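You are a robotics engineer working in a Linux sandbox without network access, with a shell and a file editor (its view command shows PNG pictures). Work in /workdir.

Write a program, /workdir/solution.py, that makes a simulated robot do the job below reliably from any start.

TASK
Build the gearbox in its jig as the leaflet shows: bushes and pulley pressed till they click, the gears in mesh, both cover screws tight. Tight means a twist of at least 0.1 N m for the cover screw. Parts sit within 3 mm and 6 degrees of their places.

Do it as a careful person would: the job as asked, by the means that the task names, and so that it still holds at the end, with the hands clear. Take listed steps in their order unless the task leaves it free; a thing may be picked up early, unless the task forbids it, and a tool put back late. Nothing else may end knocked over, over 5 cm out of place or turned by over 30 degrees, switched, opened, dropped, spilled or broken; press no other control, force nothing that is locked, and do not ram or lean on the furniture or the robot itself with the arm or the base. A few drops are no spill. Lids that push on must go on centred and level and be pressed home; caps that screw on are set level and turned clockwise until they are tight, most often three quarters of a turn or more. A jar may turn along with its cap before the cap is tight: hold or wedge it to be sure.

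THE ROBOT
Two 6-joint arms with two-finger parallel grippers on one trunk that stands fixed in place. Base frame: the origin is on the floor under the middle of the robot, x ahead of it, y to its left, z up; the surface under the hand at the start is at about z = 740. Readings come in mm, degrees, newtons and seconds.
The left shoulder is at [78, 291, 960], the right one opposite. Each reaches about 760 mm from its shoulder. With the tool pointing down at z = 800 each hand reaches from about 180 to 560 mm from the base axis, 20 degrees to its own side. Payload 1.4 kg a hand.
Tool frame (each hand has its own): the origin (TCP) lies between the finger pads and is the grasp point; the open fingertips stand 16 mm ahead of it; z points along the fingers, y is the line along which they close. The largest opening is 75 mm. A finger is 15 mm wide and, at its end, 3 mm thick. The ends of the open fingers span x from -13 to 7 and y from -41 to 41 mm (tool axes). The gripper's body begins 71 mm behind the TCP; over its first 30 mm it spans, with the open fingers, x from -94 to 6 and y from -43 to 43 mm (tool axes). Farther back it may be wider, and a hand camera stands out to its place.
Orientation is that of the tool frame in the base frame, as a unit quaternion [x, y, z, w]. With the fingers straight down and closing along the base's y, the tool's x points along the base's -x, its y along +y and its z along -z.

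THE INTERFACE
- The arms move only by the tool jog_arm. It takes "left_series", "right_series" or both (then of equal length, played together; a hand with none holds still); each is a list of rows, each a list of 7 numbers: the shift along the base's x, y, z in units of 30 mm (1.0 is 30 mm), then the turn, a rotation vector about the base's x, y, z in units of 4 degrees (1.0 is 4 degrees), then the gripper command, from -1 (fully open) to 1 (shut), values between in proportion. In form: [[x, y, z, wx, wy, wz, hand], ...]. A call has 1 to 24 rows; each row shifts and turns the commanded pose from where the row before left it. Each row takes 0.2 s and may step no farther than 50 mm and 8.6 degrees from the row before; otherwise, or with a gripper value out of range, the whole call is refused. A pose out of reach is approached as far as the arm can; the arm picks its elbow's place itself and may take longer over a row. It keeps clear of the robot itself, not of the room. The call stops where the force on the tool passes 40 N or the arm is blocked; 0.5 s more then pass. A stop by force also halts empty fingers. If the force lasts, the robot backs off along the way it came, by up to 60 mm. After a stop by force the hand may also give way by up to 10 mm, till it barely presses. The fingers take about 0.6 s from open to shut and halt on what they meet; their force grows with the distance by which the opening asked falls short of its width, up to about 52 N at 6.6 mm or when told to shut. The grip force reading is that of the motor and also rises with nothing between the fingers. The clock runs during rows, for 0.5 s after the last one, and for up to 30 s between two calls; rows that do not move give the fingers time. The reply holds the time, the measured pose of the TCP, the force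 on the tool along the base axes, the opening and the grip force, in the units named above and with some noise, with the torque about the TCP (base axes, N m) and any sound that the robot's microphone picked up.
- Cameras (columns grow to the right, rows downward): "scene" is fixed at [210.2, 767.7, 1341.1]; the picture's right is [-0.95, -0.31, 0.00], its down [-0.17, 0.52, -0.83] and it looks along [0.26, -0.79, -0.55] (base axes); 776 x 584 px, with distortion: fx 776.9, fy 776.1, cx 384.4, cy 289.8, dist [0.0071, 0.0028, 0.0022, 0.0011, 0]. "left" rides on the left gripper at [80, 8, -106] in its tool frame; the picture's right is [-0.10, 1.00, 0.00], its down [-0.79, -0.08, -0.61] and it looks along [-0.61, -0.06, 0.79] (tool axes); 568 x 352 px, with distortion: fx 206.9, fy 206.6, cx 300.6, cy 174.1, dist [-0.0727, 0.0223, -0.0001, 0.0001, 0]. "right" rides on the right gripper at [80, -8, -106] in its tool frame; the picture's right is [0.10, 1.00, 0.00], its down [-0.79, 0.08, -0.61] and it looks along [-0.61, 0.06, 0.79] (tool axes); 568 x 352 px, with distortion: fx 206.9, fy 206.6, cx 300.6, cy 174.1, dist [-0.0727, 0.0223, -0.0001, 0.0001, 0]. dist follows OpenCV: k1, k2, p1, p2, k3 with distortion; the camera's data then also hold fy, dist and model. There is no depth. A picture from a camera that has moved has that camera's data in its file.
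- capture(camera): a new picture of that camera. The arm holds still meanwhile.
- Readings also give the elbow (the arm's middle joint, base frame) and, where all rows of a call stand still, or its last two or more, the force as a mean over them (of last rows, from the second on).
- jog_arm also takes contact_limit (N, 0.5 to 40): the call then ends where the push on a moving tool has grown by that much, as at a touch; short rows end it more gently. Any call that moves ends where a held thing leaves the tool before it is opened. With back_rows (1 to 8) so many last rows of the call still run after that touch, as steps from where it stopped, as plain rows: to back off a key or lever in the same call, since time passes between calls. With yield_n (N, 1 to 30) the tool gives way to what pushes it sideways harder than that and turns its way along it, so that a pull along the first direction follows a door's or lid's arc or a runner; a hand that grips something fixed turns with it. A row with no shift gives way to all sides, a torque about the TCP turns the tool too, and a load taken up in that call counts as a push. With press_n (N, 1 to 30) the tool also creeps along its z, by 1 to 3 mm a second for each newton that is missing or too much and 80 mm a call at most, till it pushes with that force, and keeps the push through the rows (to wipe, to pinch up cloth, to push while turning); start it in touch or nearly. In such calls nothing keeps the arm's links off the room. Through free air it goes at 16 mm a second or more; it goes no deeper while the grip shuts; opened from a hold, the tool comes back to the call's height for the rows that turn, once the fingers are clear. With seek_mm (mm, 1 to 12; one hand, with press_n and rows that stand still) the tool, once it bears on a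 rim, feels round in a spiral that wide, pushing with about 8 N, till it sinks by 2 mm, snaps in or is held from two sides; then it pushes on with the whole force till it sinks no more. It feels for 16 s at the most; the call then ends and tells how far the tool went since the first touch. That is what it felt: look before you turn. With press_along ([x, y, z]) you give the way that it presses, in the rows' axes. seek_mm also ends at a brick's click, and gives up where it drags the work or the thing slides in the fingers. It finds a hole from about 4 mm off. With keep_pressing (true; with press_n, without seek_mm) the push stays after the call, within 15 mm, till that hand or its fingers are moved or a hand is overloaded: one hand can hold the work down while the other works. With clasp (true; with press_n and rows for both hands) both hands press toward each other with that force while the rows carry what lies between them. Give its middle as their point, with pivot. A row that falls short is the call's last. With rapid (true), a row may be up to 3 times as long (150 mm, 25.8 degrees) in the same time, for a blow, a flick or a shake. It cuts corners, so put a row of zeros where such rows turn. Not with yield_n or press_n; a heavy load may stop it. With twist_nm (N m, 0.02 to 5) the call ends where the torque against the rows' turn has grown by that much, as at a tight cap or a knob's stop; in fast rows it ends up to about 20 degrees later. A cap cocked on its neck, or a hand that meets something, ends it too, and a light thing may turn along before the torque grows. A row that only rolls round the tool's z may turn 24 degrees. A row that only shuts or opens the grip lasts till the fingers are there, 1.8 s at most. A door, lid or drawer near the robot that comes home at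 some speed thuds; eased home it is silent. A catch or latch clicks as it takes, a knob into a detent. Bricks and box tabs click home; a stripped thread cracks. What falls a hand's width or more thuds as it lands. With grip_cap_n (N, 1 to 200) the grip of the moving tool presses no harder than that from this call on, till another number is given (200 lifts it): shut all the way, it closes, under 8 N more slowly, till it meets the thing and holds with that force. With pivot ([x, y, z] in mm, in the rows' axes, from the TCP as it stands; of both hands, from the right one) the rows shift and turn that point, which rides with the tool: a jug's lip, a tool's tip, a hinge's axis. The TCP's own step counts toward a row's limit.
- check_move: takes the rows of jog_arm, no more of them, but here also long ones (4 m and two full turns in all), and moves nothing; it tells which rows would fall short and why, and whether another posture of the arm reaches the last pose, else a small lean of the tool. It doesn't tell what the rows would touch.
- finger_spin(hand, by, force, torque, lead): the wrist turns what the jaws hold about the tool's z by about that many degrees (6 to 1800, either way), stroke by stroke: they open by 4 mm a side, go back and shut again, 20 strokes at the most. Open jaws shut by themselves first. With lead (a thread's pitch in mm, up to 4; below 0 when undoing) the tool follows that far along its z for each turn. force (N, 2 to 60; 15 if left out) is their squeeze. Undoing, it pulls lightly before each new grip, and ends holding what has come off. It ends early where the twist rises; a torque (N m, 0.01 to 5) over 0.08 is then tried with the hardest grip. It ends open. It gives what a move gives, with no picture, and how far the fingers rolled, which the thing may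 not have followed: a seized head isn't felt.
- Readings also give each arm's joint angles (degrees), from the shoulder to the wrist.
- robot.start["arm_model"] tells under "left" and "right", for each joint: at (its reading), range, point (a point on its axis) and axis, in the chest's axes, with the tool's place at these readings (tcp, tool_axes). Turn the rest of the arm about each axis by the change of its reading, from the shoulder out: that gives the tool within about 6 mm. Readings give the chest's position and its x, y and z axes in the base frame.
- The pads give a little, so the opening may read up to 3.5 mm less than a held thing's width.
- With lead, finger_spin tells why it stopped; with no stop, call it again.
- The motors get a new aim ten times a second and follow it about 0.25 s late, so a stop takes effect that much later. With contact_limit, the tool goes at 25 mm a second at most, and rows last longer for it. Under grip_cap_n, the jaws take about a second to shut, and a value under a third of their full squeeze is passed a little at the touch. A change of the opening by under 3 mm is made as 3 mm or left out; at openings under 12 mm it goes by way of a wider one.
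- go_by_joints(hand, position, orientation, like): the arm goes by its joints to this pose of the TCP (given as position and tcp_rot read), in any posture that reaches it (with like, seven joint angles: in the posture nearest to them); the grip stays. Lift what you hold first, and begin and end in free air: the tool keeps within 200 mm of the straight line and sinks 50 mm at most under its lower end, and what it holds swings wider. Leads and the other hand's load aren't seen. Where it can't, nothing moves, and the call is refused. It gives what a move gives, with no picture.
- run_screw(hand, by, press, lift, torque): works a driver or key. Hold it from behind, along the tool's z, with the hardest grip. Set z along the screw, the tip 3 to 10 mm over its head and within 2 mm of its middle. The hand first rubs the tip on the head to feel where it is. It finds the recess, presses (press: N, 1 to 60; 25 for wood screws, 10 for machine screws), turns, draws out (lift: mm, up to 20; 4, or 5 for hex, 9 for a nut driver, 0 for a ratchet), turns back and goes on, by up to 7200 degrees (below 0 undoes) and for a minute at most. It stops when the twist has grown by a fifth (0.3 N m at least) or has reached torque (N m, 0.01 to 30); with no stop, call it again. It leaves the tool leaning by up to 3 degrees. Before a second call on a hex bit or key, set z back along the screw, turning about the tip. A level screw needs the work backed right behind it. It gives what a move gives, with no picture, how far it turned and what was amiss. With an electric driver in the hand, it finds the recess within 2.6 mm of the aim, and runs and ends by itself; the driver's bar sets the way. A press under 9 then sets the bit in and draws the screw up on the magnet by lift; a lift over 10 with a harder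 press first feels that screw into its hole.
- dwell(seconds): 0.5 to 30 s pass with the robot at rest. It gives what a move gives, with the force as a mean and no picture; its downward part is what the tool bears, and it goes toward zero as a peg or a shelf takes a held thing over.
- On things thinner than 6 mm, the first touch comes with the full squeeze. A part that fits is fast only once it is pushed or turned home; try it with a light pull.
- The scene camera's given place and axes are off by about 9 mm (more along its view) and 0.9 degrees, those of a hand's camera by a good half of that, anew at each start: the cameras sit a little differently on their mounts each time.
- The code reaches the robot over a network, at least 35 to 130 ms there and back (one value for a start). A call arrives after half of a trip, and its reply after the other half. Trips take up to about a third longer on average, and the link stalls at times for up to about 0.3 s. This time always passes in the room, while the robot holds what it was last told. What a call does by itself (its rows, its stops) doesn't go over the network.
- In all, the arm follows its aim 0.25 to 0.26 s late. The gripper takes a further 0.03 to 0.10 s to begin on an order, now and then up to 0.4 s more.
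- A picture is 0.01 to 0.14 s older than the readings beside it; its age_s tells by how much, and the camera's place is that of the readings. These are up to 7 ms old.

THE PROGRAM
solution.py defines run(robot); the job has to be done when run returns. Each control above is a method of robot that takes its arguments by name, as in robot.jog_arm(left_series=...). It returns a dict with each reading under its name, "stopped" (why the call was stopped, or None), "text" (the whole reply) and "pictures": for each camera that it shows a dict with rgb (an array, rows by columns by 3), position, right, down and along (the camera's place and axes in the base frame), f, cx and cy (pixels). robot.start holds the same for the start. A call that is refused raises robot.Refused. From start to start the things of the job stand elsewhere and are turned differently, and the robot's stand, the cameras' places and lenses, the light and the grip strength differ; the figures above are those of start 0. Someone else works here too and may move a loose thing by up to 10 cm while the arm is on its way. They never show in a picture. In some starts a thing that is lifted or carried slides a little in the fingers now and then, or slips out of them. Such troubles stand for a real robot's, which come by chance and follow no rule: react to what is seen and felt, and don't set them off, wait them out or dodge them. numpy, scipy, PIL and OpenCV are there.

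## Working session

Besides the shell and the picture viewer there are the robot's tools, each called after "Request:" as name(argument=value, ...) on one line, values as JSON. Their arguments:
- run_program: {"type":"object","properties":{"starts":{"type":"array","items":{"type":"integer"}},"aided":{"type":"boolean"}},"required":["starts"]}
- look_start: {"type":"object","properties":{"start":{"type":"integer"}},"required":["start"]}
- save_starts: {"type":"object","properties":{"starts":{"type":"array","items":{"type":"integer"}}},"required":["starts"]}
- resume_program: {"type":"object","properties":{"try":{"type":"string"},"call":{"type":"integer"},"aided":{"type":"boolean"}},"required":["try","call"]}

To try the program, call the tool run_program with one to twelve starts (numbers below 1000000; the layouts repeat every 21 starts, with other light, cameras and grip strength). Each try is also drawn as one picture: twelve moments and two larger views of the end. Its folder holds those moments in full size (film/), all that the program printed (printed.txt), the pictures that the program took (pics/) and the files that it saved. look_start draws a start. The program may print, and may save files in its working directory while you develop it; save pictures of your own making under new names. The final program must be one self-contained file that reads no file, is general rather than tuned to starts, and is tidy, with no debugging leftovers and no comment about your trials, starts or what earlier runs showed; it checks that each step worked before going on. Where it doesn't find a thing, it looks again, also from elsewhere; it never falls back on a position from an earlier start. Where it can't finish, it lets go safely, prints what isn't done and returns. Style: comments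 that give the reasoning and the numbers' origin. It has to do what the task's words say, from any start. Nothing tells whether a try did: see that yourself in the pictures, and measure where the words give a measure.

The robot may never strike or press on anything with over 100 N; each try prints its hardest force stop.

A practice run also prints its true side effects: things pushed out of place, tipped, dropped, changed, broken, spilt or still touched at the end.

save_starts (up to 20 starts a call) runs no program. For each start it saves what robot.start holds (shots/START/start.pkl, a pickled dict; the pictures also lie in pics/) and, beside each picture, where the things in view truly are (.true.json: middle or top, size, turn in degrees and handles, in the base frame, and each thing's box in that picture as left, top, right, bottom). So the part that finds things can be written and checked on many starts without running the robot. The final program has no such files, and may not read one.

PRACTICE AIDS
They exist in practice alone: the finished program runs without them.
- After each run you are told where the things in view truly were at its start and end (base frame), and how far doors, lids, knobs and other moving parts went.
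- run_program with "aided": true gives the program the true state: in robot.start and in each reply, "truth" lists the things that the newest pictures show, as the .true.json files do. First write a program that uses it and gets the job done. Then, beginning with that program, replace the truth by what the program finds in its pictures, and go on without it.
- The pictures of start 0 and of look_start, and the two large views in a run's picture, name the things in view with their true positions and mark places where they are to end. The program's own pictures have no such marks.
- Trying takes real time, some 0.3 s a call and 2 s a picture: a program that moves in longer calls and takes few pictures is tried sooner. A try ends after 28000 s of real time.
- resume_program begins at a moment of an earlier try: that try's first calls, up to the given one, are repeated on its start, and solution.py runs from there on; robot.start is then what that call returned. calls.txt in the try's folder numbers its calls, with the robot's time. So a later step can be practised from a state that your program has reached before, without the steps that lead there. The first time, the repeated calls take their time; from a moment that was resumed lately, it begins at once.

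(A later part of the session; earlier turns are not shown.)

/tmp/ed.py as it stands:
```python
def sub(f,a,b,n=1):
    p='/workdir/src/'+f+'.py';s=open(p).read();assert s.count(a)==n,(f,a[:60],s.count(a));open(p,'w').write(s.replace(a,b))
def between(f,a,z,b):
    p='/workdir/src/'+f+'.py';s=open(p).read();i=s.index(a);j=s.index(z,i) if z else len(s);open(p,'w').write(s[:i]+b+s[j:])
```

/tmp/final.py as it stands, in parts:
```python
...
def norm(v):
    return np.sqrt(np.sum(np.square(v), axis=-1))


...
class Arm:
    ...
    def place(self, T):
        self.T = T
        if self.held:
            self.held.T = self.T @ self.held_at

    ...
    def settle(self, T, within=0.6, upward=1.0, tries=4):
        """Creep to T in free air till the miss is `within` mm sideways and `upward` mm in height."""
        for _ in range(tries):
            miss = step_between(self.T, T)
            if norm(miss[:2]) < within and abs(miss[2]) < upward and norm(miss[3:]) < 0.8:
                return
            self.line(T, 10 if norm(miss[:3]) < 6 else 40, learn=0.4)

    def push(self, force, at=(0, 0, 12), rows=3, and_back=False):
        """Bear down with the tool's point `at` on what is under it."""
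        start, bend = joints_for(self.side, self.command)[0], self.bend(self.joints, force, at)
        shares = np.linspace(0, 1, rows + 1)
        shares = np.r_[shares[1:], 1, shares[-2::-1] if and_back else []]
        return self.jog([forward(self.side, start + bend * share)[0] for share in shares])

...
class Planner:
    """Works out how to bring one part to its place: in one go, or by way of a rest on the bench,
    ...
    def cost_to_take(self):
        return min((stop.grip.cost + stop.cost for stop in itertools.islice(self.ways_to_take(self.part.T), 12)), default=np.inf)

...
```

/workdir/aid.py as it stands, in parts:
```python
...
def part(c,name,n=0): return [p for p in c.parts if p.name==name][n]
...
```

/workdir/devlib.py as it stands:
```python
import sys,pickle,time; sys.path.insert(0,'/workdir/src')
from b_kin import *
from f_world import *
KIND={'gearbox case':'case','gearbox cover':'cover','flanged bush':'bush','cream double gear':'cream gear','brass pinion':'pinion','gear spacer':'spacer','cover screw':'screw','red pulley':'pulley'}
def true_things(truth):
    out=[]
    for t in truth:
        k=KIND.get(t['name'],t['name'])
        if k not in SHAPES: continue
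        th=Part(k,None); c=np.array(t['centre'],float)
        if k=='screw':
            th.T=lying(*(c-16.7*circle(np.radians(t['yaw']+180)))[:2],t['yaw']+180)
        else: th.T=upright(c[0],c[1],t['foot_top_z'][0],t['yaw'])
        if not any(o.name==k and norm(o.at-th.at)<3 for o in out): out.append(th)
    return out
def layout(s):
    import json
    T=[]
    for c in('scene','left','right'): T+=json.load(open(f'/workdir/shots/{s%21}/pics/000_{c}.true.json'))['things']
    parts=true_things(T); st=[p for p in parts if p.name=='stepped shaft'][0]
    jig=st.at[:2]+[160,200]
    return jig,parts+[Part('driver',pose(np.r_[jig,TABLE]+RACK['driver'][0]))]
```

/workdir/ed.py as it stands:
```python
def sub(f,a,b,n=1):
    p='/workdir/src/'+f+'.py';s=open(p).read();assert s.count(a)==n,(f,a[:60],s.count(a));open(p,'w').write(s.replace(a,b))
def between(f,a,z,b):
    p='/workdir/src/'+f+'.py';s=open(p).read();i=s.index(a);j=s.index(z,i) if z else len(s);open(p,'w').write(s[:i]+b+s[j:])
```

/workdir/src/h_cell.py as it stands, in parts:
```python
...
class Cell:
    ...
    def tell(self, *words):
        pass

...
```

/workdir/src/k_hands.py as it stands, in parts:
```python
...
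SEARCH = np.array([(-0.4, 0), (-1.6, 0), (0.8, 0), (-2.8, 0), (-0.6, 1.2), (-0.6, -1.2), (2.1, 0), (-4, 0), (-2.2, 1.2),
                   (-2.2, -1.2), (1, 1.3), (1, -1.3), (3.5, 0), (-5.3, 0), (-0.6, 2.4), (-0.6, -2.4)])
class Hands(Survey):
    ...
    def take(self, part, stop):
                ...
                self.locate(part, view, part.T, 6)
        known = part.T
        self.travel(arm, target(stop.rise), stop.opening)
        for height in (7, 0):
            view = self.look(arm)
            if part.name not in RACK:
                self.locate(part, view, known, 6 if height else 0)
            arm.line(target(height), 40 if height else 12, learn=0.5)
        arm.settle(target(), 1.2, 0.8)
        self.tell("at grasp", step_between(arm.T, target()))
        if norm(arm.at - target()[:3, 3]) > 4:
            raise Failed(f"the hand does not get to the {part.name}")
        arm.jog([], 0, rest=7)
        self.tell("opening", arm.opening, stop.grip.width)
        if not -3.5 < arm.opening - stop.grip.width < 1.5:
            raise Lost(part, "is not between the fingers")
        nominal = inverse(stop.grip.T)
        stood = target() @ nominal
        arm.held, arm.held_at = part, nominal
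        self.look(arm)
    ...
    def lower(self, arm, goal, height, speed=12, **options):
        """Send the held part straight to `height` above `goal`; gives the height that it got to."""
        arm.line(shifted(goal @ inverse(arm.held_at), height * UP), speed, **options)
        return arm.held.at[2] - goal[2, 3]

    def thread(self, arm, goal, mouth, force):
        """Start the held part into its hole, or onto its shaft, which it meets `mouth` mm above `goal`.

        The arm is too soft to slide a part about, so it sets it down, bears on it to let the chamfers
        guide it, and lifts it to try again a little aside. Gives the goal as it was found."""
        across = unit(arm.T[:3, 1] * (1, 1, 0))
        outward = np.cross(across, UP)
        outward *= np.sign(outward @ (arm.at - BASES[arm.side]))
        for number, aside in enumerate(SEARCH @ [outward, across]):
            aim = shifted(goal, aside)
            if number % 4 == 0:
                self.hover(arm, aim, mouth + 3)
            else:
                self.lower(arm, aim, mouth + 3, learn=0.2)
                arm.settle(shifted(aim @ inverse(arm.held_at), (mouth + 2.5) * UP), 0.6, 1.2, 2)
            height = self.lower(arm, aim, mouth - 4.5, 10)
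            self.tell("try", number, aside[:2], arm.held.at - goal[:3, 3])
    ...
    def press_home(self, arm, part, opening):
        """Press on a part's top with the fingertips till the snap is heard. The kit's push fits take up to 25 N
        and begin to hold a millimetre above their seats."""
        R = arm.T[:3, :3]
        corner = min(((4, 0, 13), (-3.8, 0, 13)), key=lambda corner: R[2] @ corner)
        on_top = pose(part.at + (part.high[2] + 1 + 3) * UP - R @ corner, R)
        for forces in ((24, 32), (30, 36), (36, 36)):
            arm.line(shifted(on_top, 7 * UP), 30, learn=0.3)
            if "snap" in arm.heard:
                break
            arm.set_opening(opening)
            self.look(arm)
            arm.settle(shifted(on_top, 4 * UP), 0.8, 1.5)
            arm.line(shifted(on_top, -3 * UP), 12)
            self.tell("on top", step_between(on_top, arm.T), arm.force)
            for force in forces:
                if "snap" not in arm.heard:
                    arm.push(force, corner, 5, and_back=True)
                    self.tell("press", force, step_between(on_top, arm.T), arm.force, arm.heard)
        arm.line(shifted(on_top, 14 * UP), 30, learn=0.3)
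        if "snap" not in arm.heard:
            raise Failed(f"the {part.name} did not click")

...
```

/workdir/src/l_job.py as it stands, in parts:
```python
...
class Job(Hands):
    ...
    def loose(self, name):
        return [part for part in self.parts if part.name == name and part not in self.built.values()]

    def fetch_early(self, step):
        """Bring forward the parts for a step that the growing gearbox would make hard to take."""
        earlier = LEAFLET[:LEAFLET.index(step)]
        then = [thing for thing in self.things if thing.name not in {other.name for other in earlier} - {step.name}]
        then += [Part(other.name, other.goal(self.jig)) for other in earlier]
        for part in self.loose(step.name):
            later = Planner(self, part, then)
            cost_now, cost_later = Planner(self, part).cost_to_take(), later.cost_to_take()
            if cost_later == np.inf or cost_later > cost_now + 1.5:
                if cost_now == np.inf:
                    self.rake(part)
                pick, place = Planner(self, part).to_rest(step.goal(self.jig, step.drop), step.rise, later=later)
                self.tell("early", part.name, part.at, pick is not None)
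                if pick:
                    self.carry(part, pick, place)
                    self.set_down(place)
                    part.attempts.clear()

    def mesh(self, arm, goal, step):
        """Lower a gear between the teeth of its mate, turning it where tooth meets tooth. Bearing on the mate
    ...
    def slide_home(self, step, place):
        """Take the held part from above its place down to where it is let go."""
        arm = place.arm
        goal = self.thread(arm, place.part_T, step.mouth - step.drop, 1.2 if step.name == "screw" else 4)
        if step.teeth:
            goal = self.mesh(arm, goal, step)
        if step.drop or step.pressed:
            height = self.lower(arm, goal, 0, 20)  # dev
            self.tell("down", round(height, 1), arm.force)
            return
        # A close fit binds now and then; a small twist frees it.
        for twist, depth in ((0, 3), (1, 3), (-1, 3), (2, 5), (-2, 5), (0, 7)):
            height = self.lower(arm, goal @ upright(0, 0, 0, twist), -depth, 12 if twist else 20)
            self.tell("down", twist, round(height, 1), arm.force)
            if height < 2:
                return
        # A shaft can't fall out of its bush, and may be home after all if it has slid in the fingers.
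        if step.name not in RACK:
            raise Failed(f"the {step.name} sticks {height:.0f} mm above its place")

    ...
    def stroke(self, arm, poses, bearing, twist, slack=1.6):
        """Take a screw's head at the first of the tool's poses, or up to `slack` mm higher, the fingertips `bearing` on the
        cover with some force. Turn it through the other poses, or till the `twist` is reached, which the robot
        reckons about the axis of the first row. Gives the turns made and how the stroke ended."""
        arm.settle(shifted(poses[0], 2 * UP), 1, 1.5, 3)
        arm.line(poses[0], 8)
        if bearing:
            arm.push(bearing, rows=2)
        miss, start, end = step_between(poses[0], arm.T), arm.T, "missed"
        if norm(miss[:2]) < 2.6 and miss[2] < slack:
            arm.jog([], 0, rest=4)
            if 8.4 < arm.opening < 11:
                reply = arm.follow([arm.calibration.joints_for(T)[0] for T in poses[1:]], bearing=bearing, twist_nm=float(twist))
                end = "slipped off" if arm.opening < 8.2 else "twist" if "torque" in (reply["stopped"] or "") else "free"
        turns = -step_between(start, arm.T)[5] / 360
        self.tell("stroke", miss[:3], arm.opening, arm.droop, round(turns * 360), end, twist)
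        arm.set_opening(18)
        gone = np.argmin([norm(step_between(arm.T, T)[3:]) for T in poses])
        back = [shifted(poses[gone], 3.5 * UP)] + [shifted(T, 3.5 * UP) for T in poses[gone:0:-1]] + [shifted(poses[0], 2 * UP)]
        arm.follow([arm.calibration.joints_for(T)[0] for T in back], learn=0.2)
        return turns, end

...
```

```bash
cd /workdir; python3 - <<'EOF'
from ed import *
# 1. the decision to fetch early does not depend on failed attempts
sub('l_job','''        for part in self.loose(step.name):
            later = Planner(self, part, then)
            cost_now, cost_later = Planner(self, part).cost_to_take(), later.cost_to_take()
''','''        for part in self.loose(step.name):
            later, failed, part.attempts = Planner(self, part, then), part.attempts, []
            cost_now, cost_later = Planner(self, part).cost_to_take(), later.cost_to_take()
            part.attempts = failed
''')
# 2. a second round of creeping
sub('k_hands','''        arm.settle(target(), 1.2, 0.8)
''','''        arm.settle(target(), 1.2, 0.8)
        # A nearly stretched arm sticks and overshoots.
        arm.settle(target(), 2.5, 2, 5)
''')
# 3. few tries with a screw's first hold
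sub('k_hands','''    def thread(self, arm, goal, mouth, force):''','''    def thread(self, arm, goal, mouth, force, tries=None):''')
sub('k_hands','enumerate(SEARCH @ [outward, across])','enumerate(SEARCH[:tries] @ [outward, across])')
between('l_job','        goal = self.thread(arm, place.part_T, step.mouth - step.drop','        # A close fit binds','''        # A screw may have swivelled about its head, which its own hand's camera can't see: it is soon taken afresh.
        force, tries = (1.2, 5 if len(arm.held.attempts) < 2 else None) if step.name == "screw" else (4, None)
        goal = self.thread(arm, place.part_T, step.mouth - step.drop, force, tries)
        if step.teeth:
            goal = self.mesh(arm, goal, step)
        if step.drop or step.pressed:
            height = self.lower(arm, goal, 0, 20)
            self.tell("down", round(height, 1), arm.force)
            # A bush runs in freely to a millimetre above its seat. Much higher, it stands on the hole's chamfer.
            if step.name == "bush" and height > 3:
                self.lower(arm, self.thread(arm, goal, step.mouth, force), 0, 20)
            return
''')
sub('k_hands','''                if "snap" not in arm.heard:
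                    arm.push(force, corner, 5, and_back=True)
''','''                if "snap" not in arm.heard and norm((arm.at - on_top[:3, 3])[:2]) < 4.5:
                    arm.push(force, corner, 5, and_back=True)
''')
sub('l_job','''        self.tell("stroke", miss[:3], arm.opening, arm.droop, round(turns * 360), end, twist)''','''        self.tell("stroke", miss[:3], arm.opening, arm.droop, round(turns * 360), end, twist)
        self.tell("grip", arm.reply[arm.side + "_grasp_force"])''')
EOF
grep -hE "^(on top|press )" runs/035_start*/log.txt | sed -E 's/[][]/ /g' | awk '{if($1=="on"){d=sqrt($3*$3+$4*$4); h[int(d)]++} else {d=sqrt($3*$3+$4*$4); g[int(d)]++; f[$2]++}} END{for(i=0;i<15;i++) printf "%d:%d/%d ",i,h[i],g[i]; print ""; for(k in f) printf "F%s:%d ",k,f[k]}'; echo; cat mc0.txt mc1.txt; cat src/i_survey.py
```

```text
0:22/13 1:11/20 2:11/9 3:1/1 4:1/3 5:0/3 6:0/0 7:2/1 8:0/2 9:0/0 10:0/0 11:0/1 12:0/1 13:0/1 14:0/1 
F24:43 F30:3 F32:5 F36:5 
0 cas:.... bus:.... bus:.... bus:.... cre:.... pin:.... spa:.... blu:.... cov:.... scr:.... scr:.X.X pul:....
2 cas:.... bus:.... bus:.r.. bus:.... cre:.... pin:.... spa:.... blu:.... cov:.r.X scr:.... scr:.... pul:....
4 cas:.... bus:.... bus:.... bus:.... cre:.... pin:.... spa:.... blu:.... cov:.... scr:.... scr:.... pul:....
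6 cas:.... bus:.... bus:.... bus:.... cre:.... pin:.... spa:.... blu:.... cov:.... scr:.... scr:.... pul:....
8 cas:.... bus:.... bus:.... bus:.... cre:.... pin:.... spa:.... blu:.... cov:.... scr:.... scr:.... pul:....
1 cas:.... bus:.... bus:.... bus:.... cre:.... pin:.rrr spa:.... blu:.... cov:.... scr:.... scr:.... pul:....
3 cas:.... bus:.... bus:.r.r bus:.... cre:.... pin:.... spa:.... blu:.... cov:.... scr:.... scr:.X.. pul:....
5 cas:.... bus:.... bus:.... bus:.... cre:.... pin:.... spa:.... blu:.... cov:.... scr:.... scr:.... pul:....
from h_cell import *
# ---------------------------------------------------------------- finding the jig and the parts

# The loose parts in the order in which they are sought, the plainest first: how many there are, their
# materials, the height at which they show best, and their least width and their area at that height.
KIT = {"case": (1, [BLACK], 13, 30, 8500), "cover": (1, [GLASS], 11, 30, 8500), "blue gear": (1, [BLUE], 4, 22, 1740),
       "cream gear": (1, [CREAM], 4, 22, 1740), "pulley": (1, [RED], 7, 15, 800), "spacer": (1, [RED], 4.5, 4, 150),
       "pinion": (1, [BRASS], 5, 9, 330), "bush": (3, [BRASS], 7, 4, 160), "screw": (2, [STEEL, WHITE], 3.5, 3, 180)}
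OUR_SIDE = np.array([(-233, -312), (175, 311)])     # from the jig: just inside the bench's edges, the leaflet and the other kit
MATCH = 0.45                                        # a part's outline matches by 0.6 to 0.9 where it lies, and under 0.3 elsewhere


class Survey(Cell):
    """Finds the jig, calibrates the arms on it, and finds the parts."""

    def glimpses(self):
        """Pictures that may show the jig, each with the doubt of its camera's pose."""
        scene_doubt, hand_doubt = spread_of(shift=(12, 12, 12), turns=(1, 1, 1)), spread_of(shift=(25, 25, 10), turns=(3, 3, 3))
        yield View(self.robot.start["pictures"]["scene"]), scene_doubt
        for side, y in (("left", 110), ("right", -110)):
            self.make_room(self.arms[side])
            self.travel(self.arms[side], pose((380, y, 1030), tool_axes(0, 25)))
            yield self.picture(side), hand_doubt
            yield self.picture("scene"), scene_doubt

    def find_jig(self):
        for view, spread in self.glimpses():
            found = fixtures(Chart((300, -400), (800, 400)).plate(view))
            landmarks = [found[name] for name in ("jig", "rack", "holder")]
            swing_view(view, landmarks, list(found.values()), 1.4)
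            matched, expected = fit_view(view, landmarks, lambda: list(found.values()), view.given, spread, 7)[2:]
            self.tell("jig", found["jig"].at, matched, expected)
            if matched > max(150, 0.5 * expected):
                self.fixtures, self.landmarks = found, landmarks
                self.parts = [Part(name, pose(self.jig + at)) for name, (at, _) in RACK.items()]
                self.keep_off = [Thing("parts", [box(*OUR_SIDE.T, (0, 27), UNKNOWN)], pose(self.jig))]
                return
        raise Failed("the jig is not to be seen")

    def calibrate(self, arm):
        """Look at the jig in unlike postures till the arm's errors are known. Gives the views."""
        self.make_room(arm)
        outward, views, fingers = 1 if arm.side == "left" else -1, [], 0
        # Each: how far to the arm's side of the jig to aim, from how far, the hand's pitch and its yaw from the arm's plane.
        postures = ((0, 320, 10, 0), (40, 250, -10, 0), (60, 220, 25, -50), (0, 200, 25, 50), (20, 190, 0, -100),
                    (0, 180, 40, 0), (-40, 190, -20, 40), (0, 170, 10, 0))
        for number, (aside, distance, pitch, yaw) in enumerate(postures * 2):
            if len(views) >= 7 and number >= len(postures) and fingers >= 2:
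                return views
            target, space = self.jig + (-20, aside * outward, 10), self.space(arm, 75)
            for farther, flatter in itertools.product((0, 30, 60), range(0, 41, 8)):
                R = tool_axes(heading(target - BASES[arm.side]) + yaw * outward, pitch + flatter)
                T = pose(target - R @ (camera_mount(arm.side)[:3, 3] + (distance + farther) * unit(np.array([-0.25, 0, 1]))), R)
                opening = (75, 0)[number % 2]
                if arm.calibration.joints_for(T)[1] > 3 and space.room(T) > (25, 25, 18, 13)[min(len(views), 3)] \
                        and space.route(T) is not None:
                    self.travel(arm, T, opening)
                    view = self.look(arm)
                    views += [view] * (view.matched > 0)
                    fingers += self.sight_fingers(arm, view)
                    break
        if len(views) < 5 or not fingers:
            raise Failed(f"the {arm.side} camera does not make out the jig and its own fingers")
        return views

    def fit_outline(self, part, sightings, doubt=0.0, known=None, sag=0.0):
        """Match a part on the bench to its outline in some views, searching `doubt` mm around first.
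        It is expected at the pose `known`, and the cameras' height may be off by `sag` mm.
        Gives the share of the outline that matches."""
        if doubt:
            seek_thing(part, sightings, disc(doubt), np.arange(-3, 4) * 50 / part.reach if part.oblong else (0,))
        spread = spread_of(shift=(1.4, 1.4, sag), turns=(sag / 4, sag / 4, 3 * part.oblong), lever=part.at - part.centre)
        return fit_thing(part, sightings, spread, known)

    def find_leaflet(self, views):
        """The leaflet stands close behind the parts, so the hands have to know where."""
        standing = self.landmarks + self.parts
        chart = Chart(self.jig[:2] + (70, -310), self.jig[:2] + (230, 300))
        x, y, yaw = chart.foot_of_sheet({view: view.open_to(standing + view.hands) for view in views}, 420)
        self.tell("leaflet", x - self.jig[0], y - self.jig[1], yaw)
        self.fixtures["leaflet"] = Thing("leaflet", [sheet(-1, -215, 215)], upright(x, y, TABLE, yaw))

    def trials(self, name, patch):
        """The poses in which a part could make this patch on a chart."""
        middle = patch.mean(0)
        yaw = heading(np.linalg.eigh(np.cov(patch.T))[1][:, 1])
        if name == "screw":
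            return [lying(*(middle - 19 * circle(np.radians(way))[:2]), way) for way in (yaw, yaw + 180)]
        return [upright(*middle, TABLE, yaw)]

    def search(self, name, chart, masks):
        """The places on a chart where the views show a part of this kind, the best match first."""
        materials, height, thinnest, area = KIT[name][1:]
        found = []
        patches = [patch for patch in chart.patches(chart.shares(masks, height, materials), thinnest)
                   if 0.35 < len(patch) * chart.STEP ** 2 / area < 3]
        for patch in patches[:12]:
            middle = np.r_[patch.mean(0), TABLE + height]
            pixels = {view: view.project(middle)[0] for view in masks}
            views = [view for view, pixel in pixels.items() if view.shows(pixel, 8) and masks[view][int(pixel[1]), int(pixel[0])]]
            views = sorted(views, key=lambda view: norm(view.eye - middle) / view.focal[0])[:3]
            parts = [Part(name, T) for T in self.trials(name, patch)]
            shares = [self.fit_outline(part, [(view, self.things + view.hands + [part]) for view in views], 9 if part.reach > 40 else 4)
                      for part in parts]
            self.tell("candidate", name, middle, round(len(patch) * chart.STEP ** 2 / area, 2), len(views), np.array(shares))
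            found.append((max(shares), parts[np.argmax(shares)]))
        return [part for share, part in sorted(found, key=lambda pair: -pair[0]) if share > MATCH]

    def find_in(self, views, wanted, low, high):
        """Add the parts named in `wanted` that the views show between two corners. Gives the names still wanted."""
        standing = [thing for name, thing in self.fixtures.items() if name != "bench"]
        masks = {view: view.open_to(standing + view.hands) for view in views}
        chart, wanted = Chart(low, high), list(wanted)
        for part, view in itertools.product(self.parts, views):
            view.cover_up(masks[view], part)
        for name in [name for name in KIT if name in wanted]:
            for part in self.search(name, chart, masks):
                if name in wanted and all(gap_to(part.centre[None], other)[0] > 2 for other in self.parts):
                    wanted.remove(name)
                    self.parts.append(part)
                    for view in views:
                        view.cover_up(masks[view], part)
        return wanted

    def sweep(self, distance, aside):
        """Views that together cover our side of the bench, each turned `aside` from the arm's plane."""
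        views = []
        for side, spots in (("left", ((-150, 60), (-150, 220), (50, 220), (100, 60))),
                            ("right", ((-150, -90), (-110, -250), (70, -230), (100, -70)))):
            for spot in spots:
                target = self.jig + (*spot, 0)
                views.append(self.peer(target, distance, 65, heading(target - BASES[side]) + aside, self.arms[side]))
        return [view for view in views if view]

    def find_parts(self, wanted, views=None):
        """Look over the bench, again and from elsewhere if need be, till all the wanted parts are found."""
        for distance, aside in ((230, 0), (180, 45), (180, -45), (160, 0)):
            wanted, views = self.find_in(views or self.sweep(distance, aside), wanted, *(self.jig[:2] + OUR_SIDE)), None
            if not wanted:
                return
        raise Failed("not to be found: " + ", ".join(wanted))

    def survey(self):
        self.find_jig()
        views = self.calibrate(self.arms["right"]) + self.calibrate(self.arms["left"])
        for view in views:
            view.T = self.arms[view.side].calibration.expect(view.joints, view.play)[0]
        views += self.sweep(230, 0)
        self.find_leaflet(views)
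        self.find_parts([name for name, (count, *_) in KIT.items() for _ in range(count)], views)
        self.keep_off = []
```

```bash
cd /workdir; export OMP_NUM_THREADS=1; python3 dry.py 7 8 real | cut -c1-400; python3 build.py final; python3 -c "import solution"; grep -nE "#.*(\brun [0-9]|start [0-9]|trial|earlier run|layout|debug)" solution.py; grep -n "print(" solution.py; cp -r src src_bak_036; cp solution.py final_036.py
```

```text
final 2251 lines
1982:                print(f"Trying again: {trouble}.")
2229:                print(f"While clearing away: {trouble}.")
2242:            print("The gearbox is built.")
2244:            print(f"Gave up: {trouble}. Not done:", ", ".join(step.name for step in LEAFLET if step not in self.built))
Traceback (most recent call last):
  File "/workdir/dry.py", line 81, in <module>
    with contextlib.redirect_stdout(sys.stdout if j.verbose else io.StringIO()): j.build()
                                                                                 ~~~~~~~^^
  File "/workdir/src/l_job.py", line 266, in build
    self.persist(self.do, step)
    ~~~~~~~~~~~~^^^^^^^^^^^^^^^
  File "/workdir/dry.py", line 45, in persist
    try: return work(*a)
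                ~~~~^^^^
  File "/workdir/src/l_job.py", line 240, in do
    self.run_down(part, step.goal(self.jig))
    ~~~~~~~~~~~~~^^^^^^^^^^^^^^^^^^^^^^^^^^^
  File "/workdir/dry.py", line 40, in run_down
    s.stroke(arm,[at(3,yaws[0])]+[at(3,y) for y in yaws],0,.1);arm.line(at(20,yaws[0]),30)
    ~~~~~~~~^^^^^^^^^^^^^^^^^^^^^^^^^^^^^^^^^^^^^^^^^^^^^^^^^^
  File "/workdir/src/l_job.py", line 192, in stroke
    self.tell("grip", arm.reply[arm.side + "_grasp_force"])
                      ~~~~~~~~~^^^^^^^^^^^^^^^^^^^^^^^^^^^
KeyError: 'left_grasp_force'
```

```bash
cd /workdir; export OMP_NUM_THREADS=1; sed -i 's/arm.reply\[arm.side + "_grasp_force"\]/arm.reply.get(arm.side + "_grasp_force")/' src/l_job.py; python3 dry.py 7 8 real | cut -c1-400; python3 build.py final; cmp solution.py final_036.py; python3 - <<'EOF'
import subprocess
# what stripping has left: lines before each removed tell that open a block
import re
src=''.join(open(f).read() for f in sorted(__import__('glob').glob('src/[a-l]_*.py')))
L=src.split('\n')
for i,l in enumerate(L):
    if l.strip().startswith('self.tell(') and (L[i-1].rstrip().endswith(':') or L[i-1].strip().startswith('#')): print(L[i-1].strip()[:90],'|',L[i+1].strip()[:60])
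EOF
```

```text
7 L7 OK |RAKE pinion 60|dri r60|EARLY|pin r45~|cas r35~^|bus r40~|bus l45|bus r40|ste r40^|sho r35~|bla r35^|cre r35~^|pin r40~~|spa r35|blu r35|cov l60^^|scr l40~|scr r-25|[l40/75]|[l35/35]|scr r25~|scr l-25|[r35/90]|[r30/35]|pul l50 t679 short0 cpu42
final 2251 lines
for end in self.ways_out(arm, opening, wanted)[1:]: | arm.line(end, 30, learn=0.3)
if entry is not T: | self.look(arm)
if len(Edges(view, [part], sighting[0][1], 1.5)) < 0.35 * len(Edges(view, [part], [self.fi | return
if max(ends) > max(0.5, max(ends[:3]) + 0.2): | arm.has_slid(np.argmax(ends) - 1)
# It meets the rim that early only if it has slid down between the pads. | arm.has_slid(height - mouth)
if place and place.room > 5: | self.hold_over(place)
if gone: | self.parts.remove(other)
```

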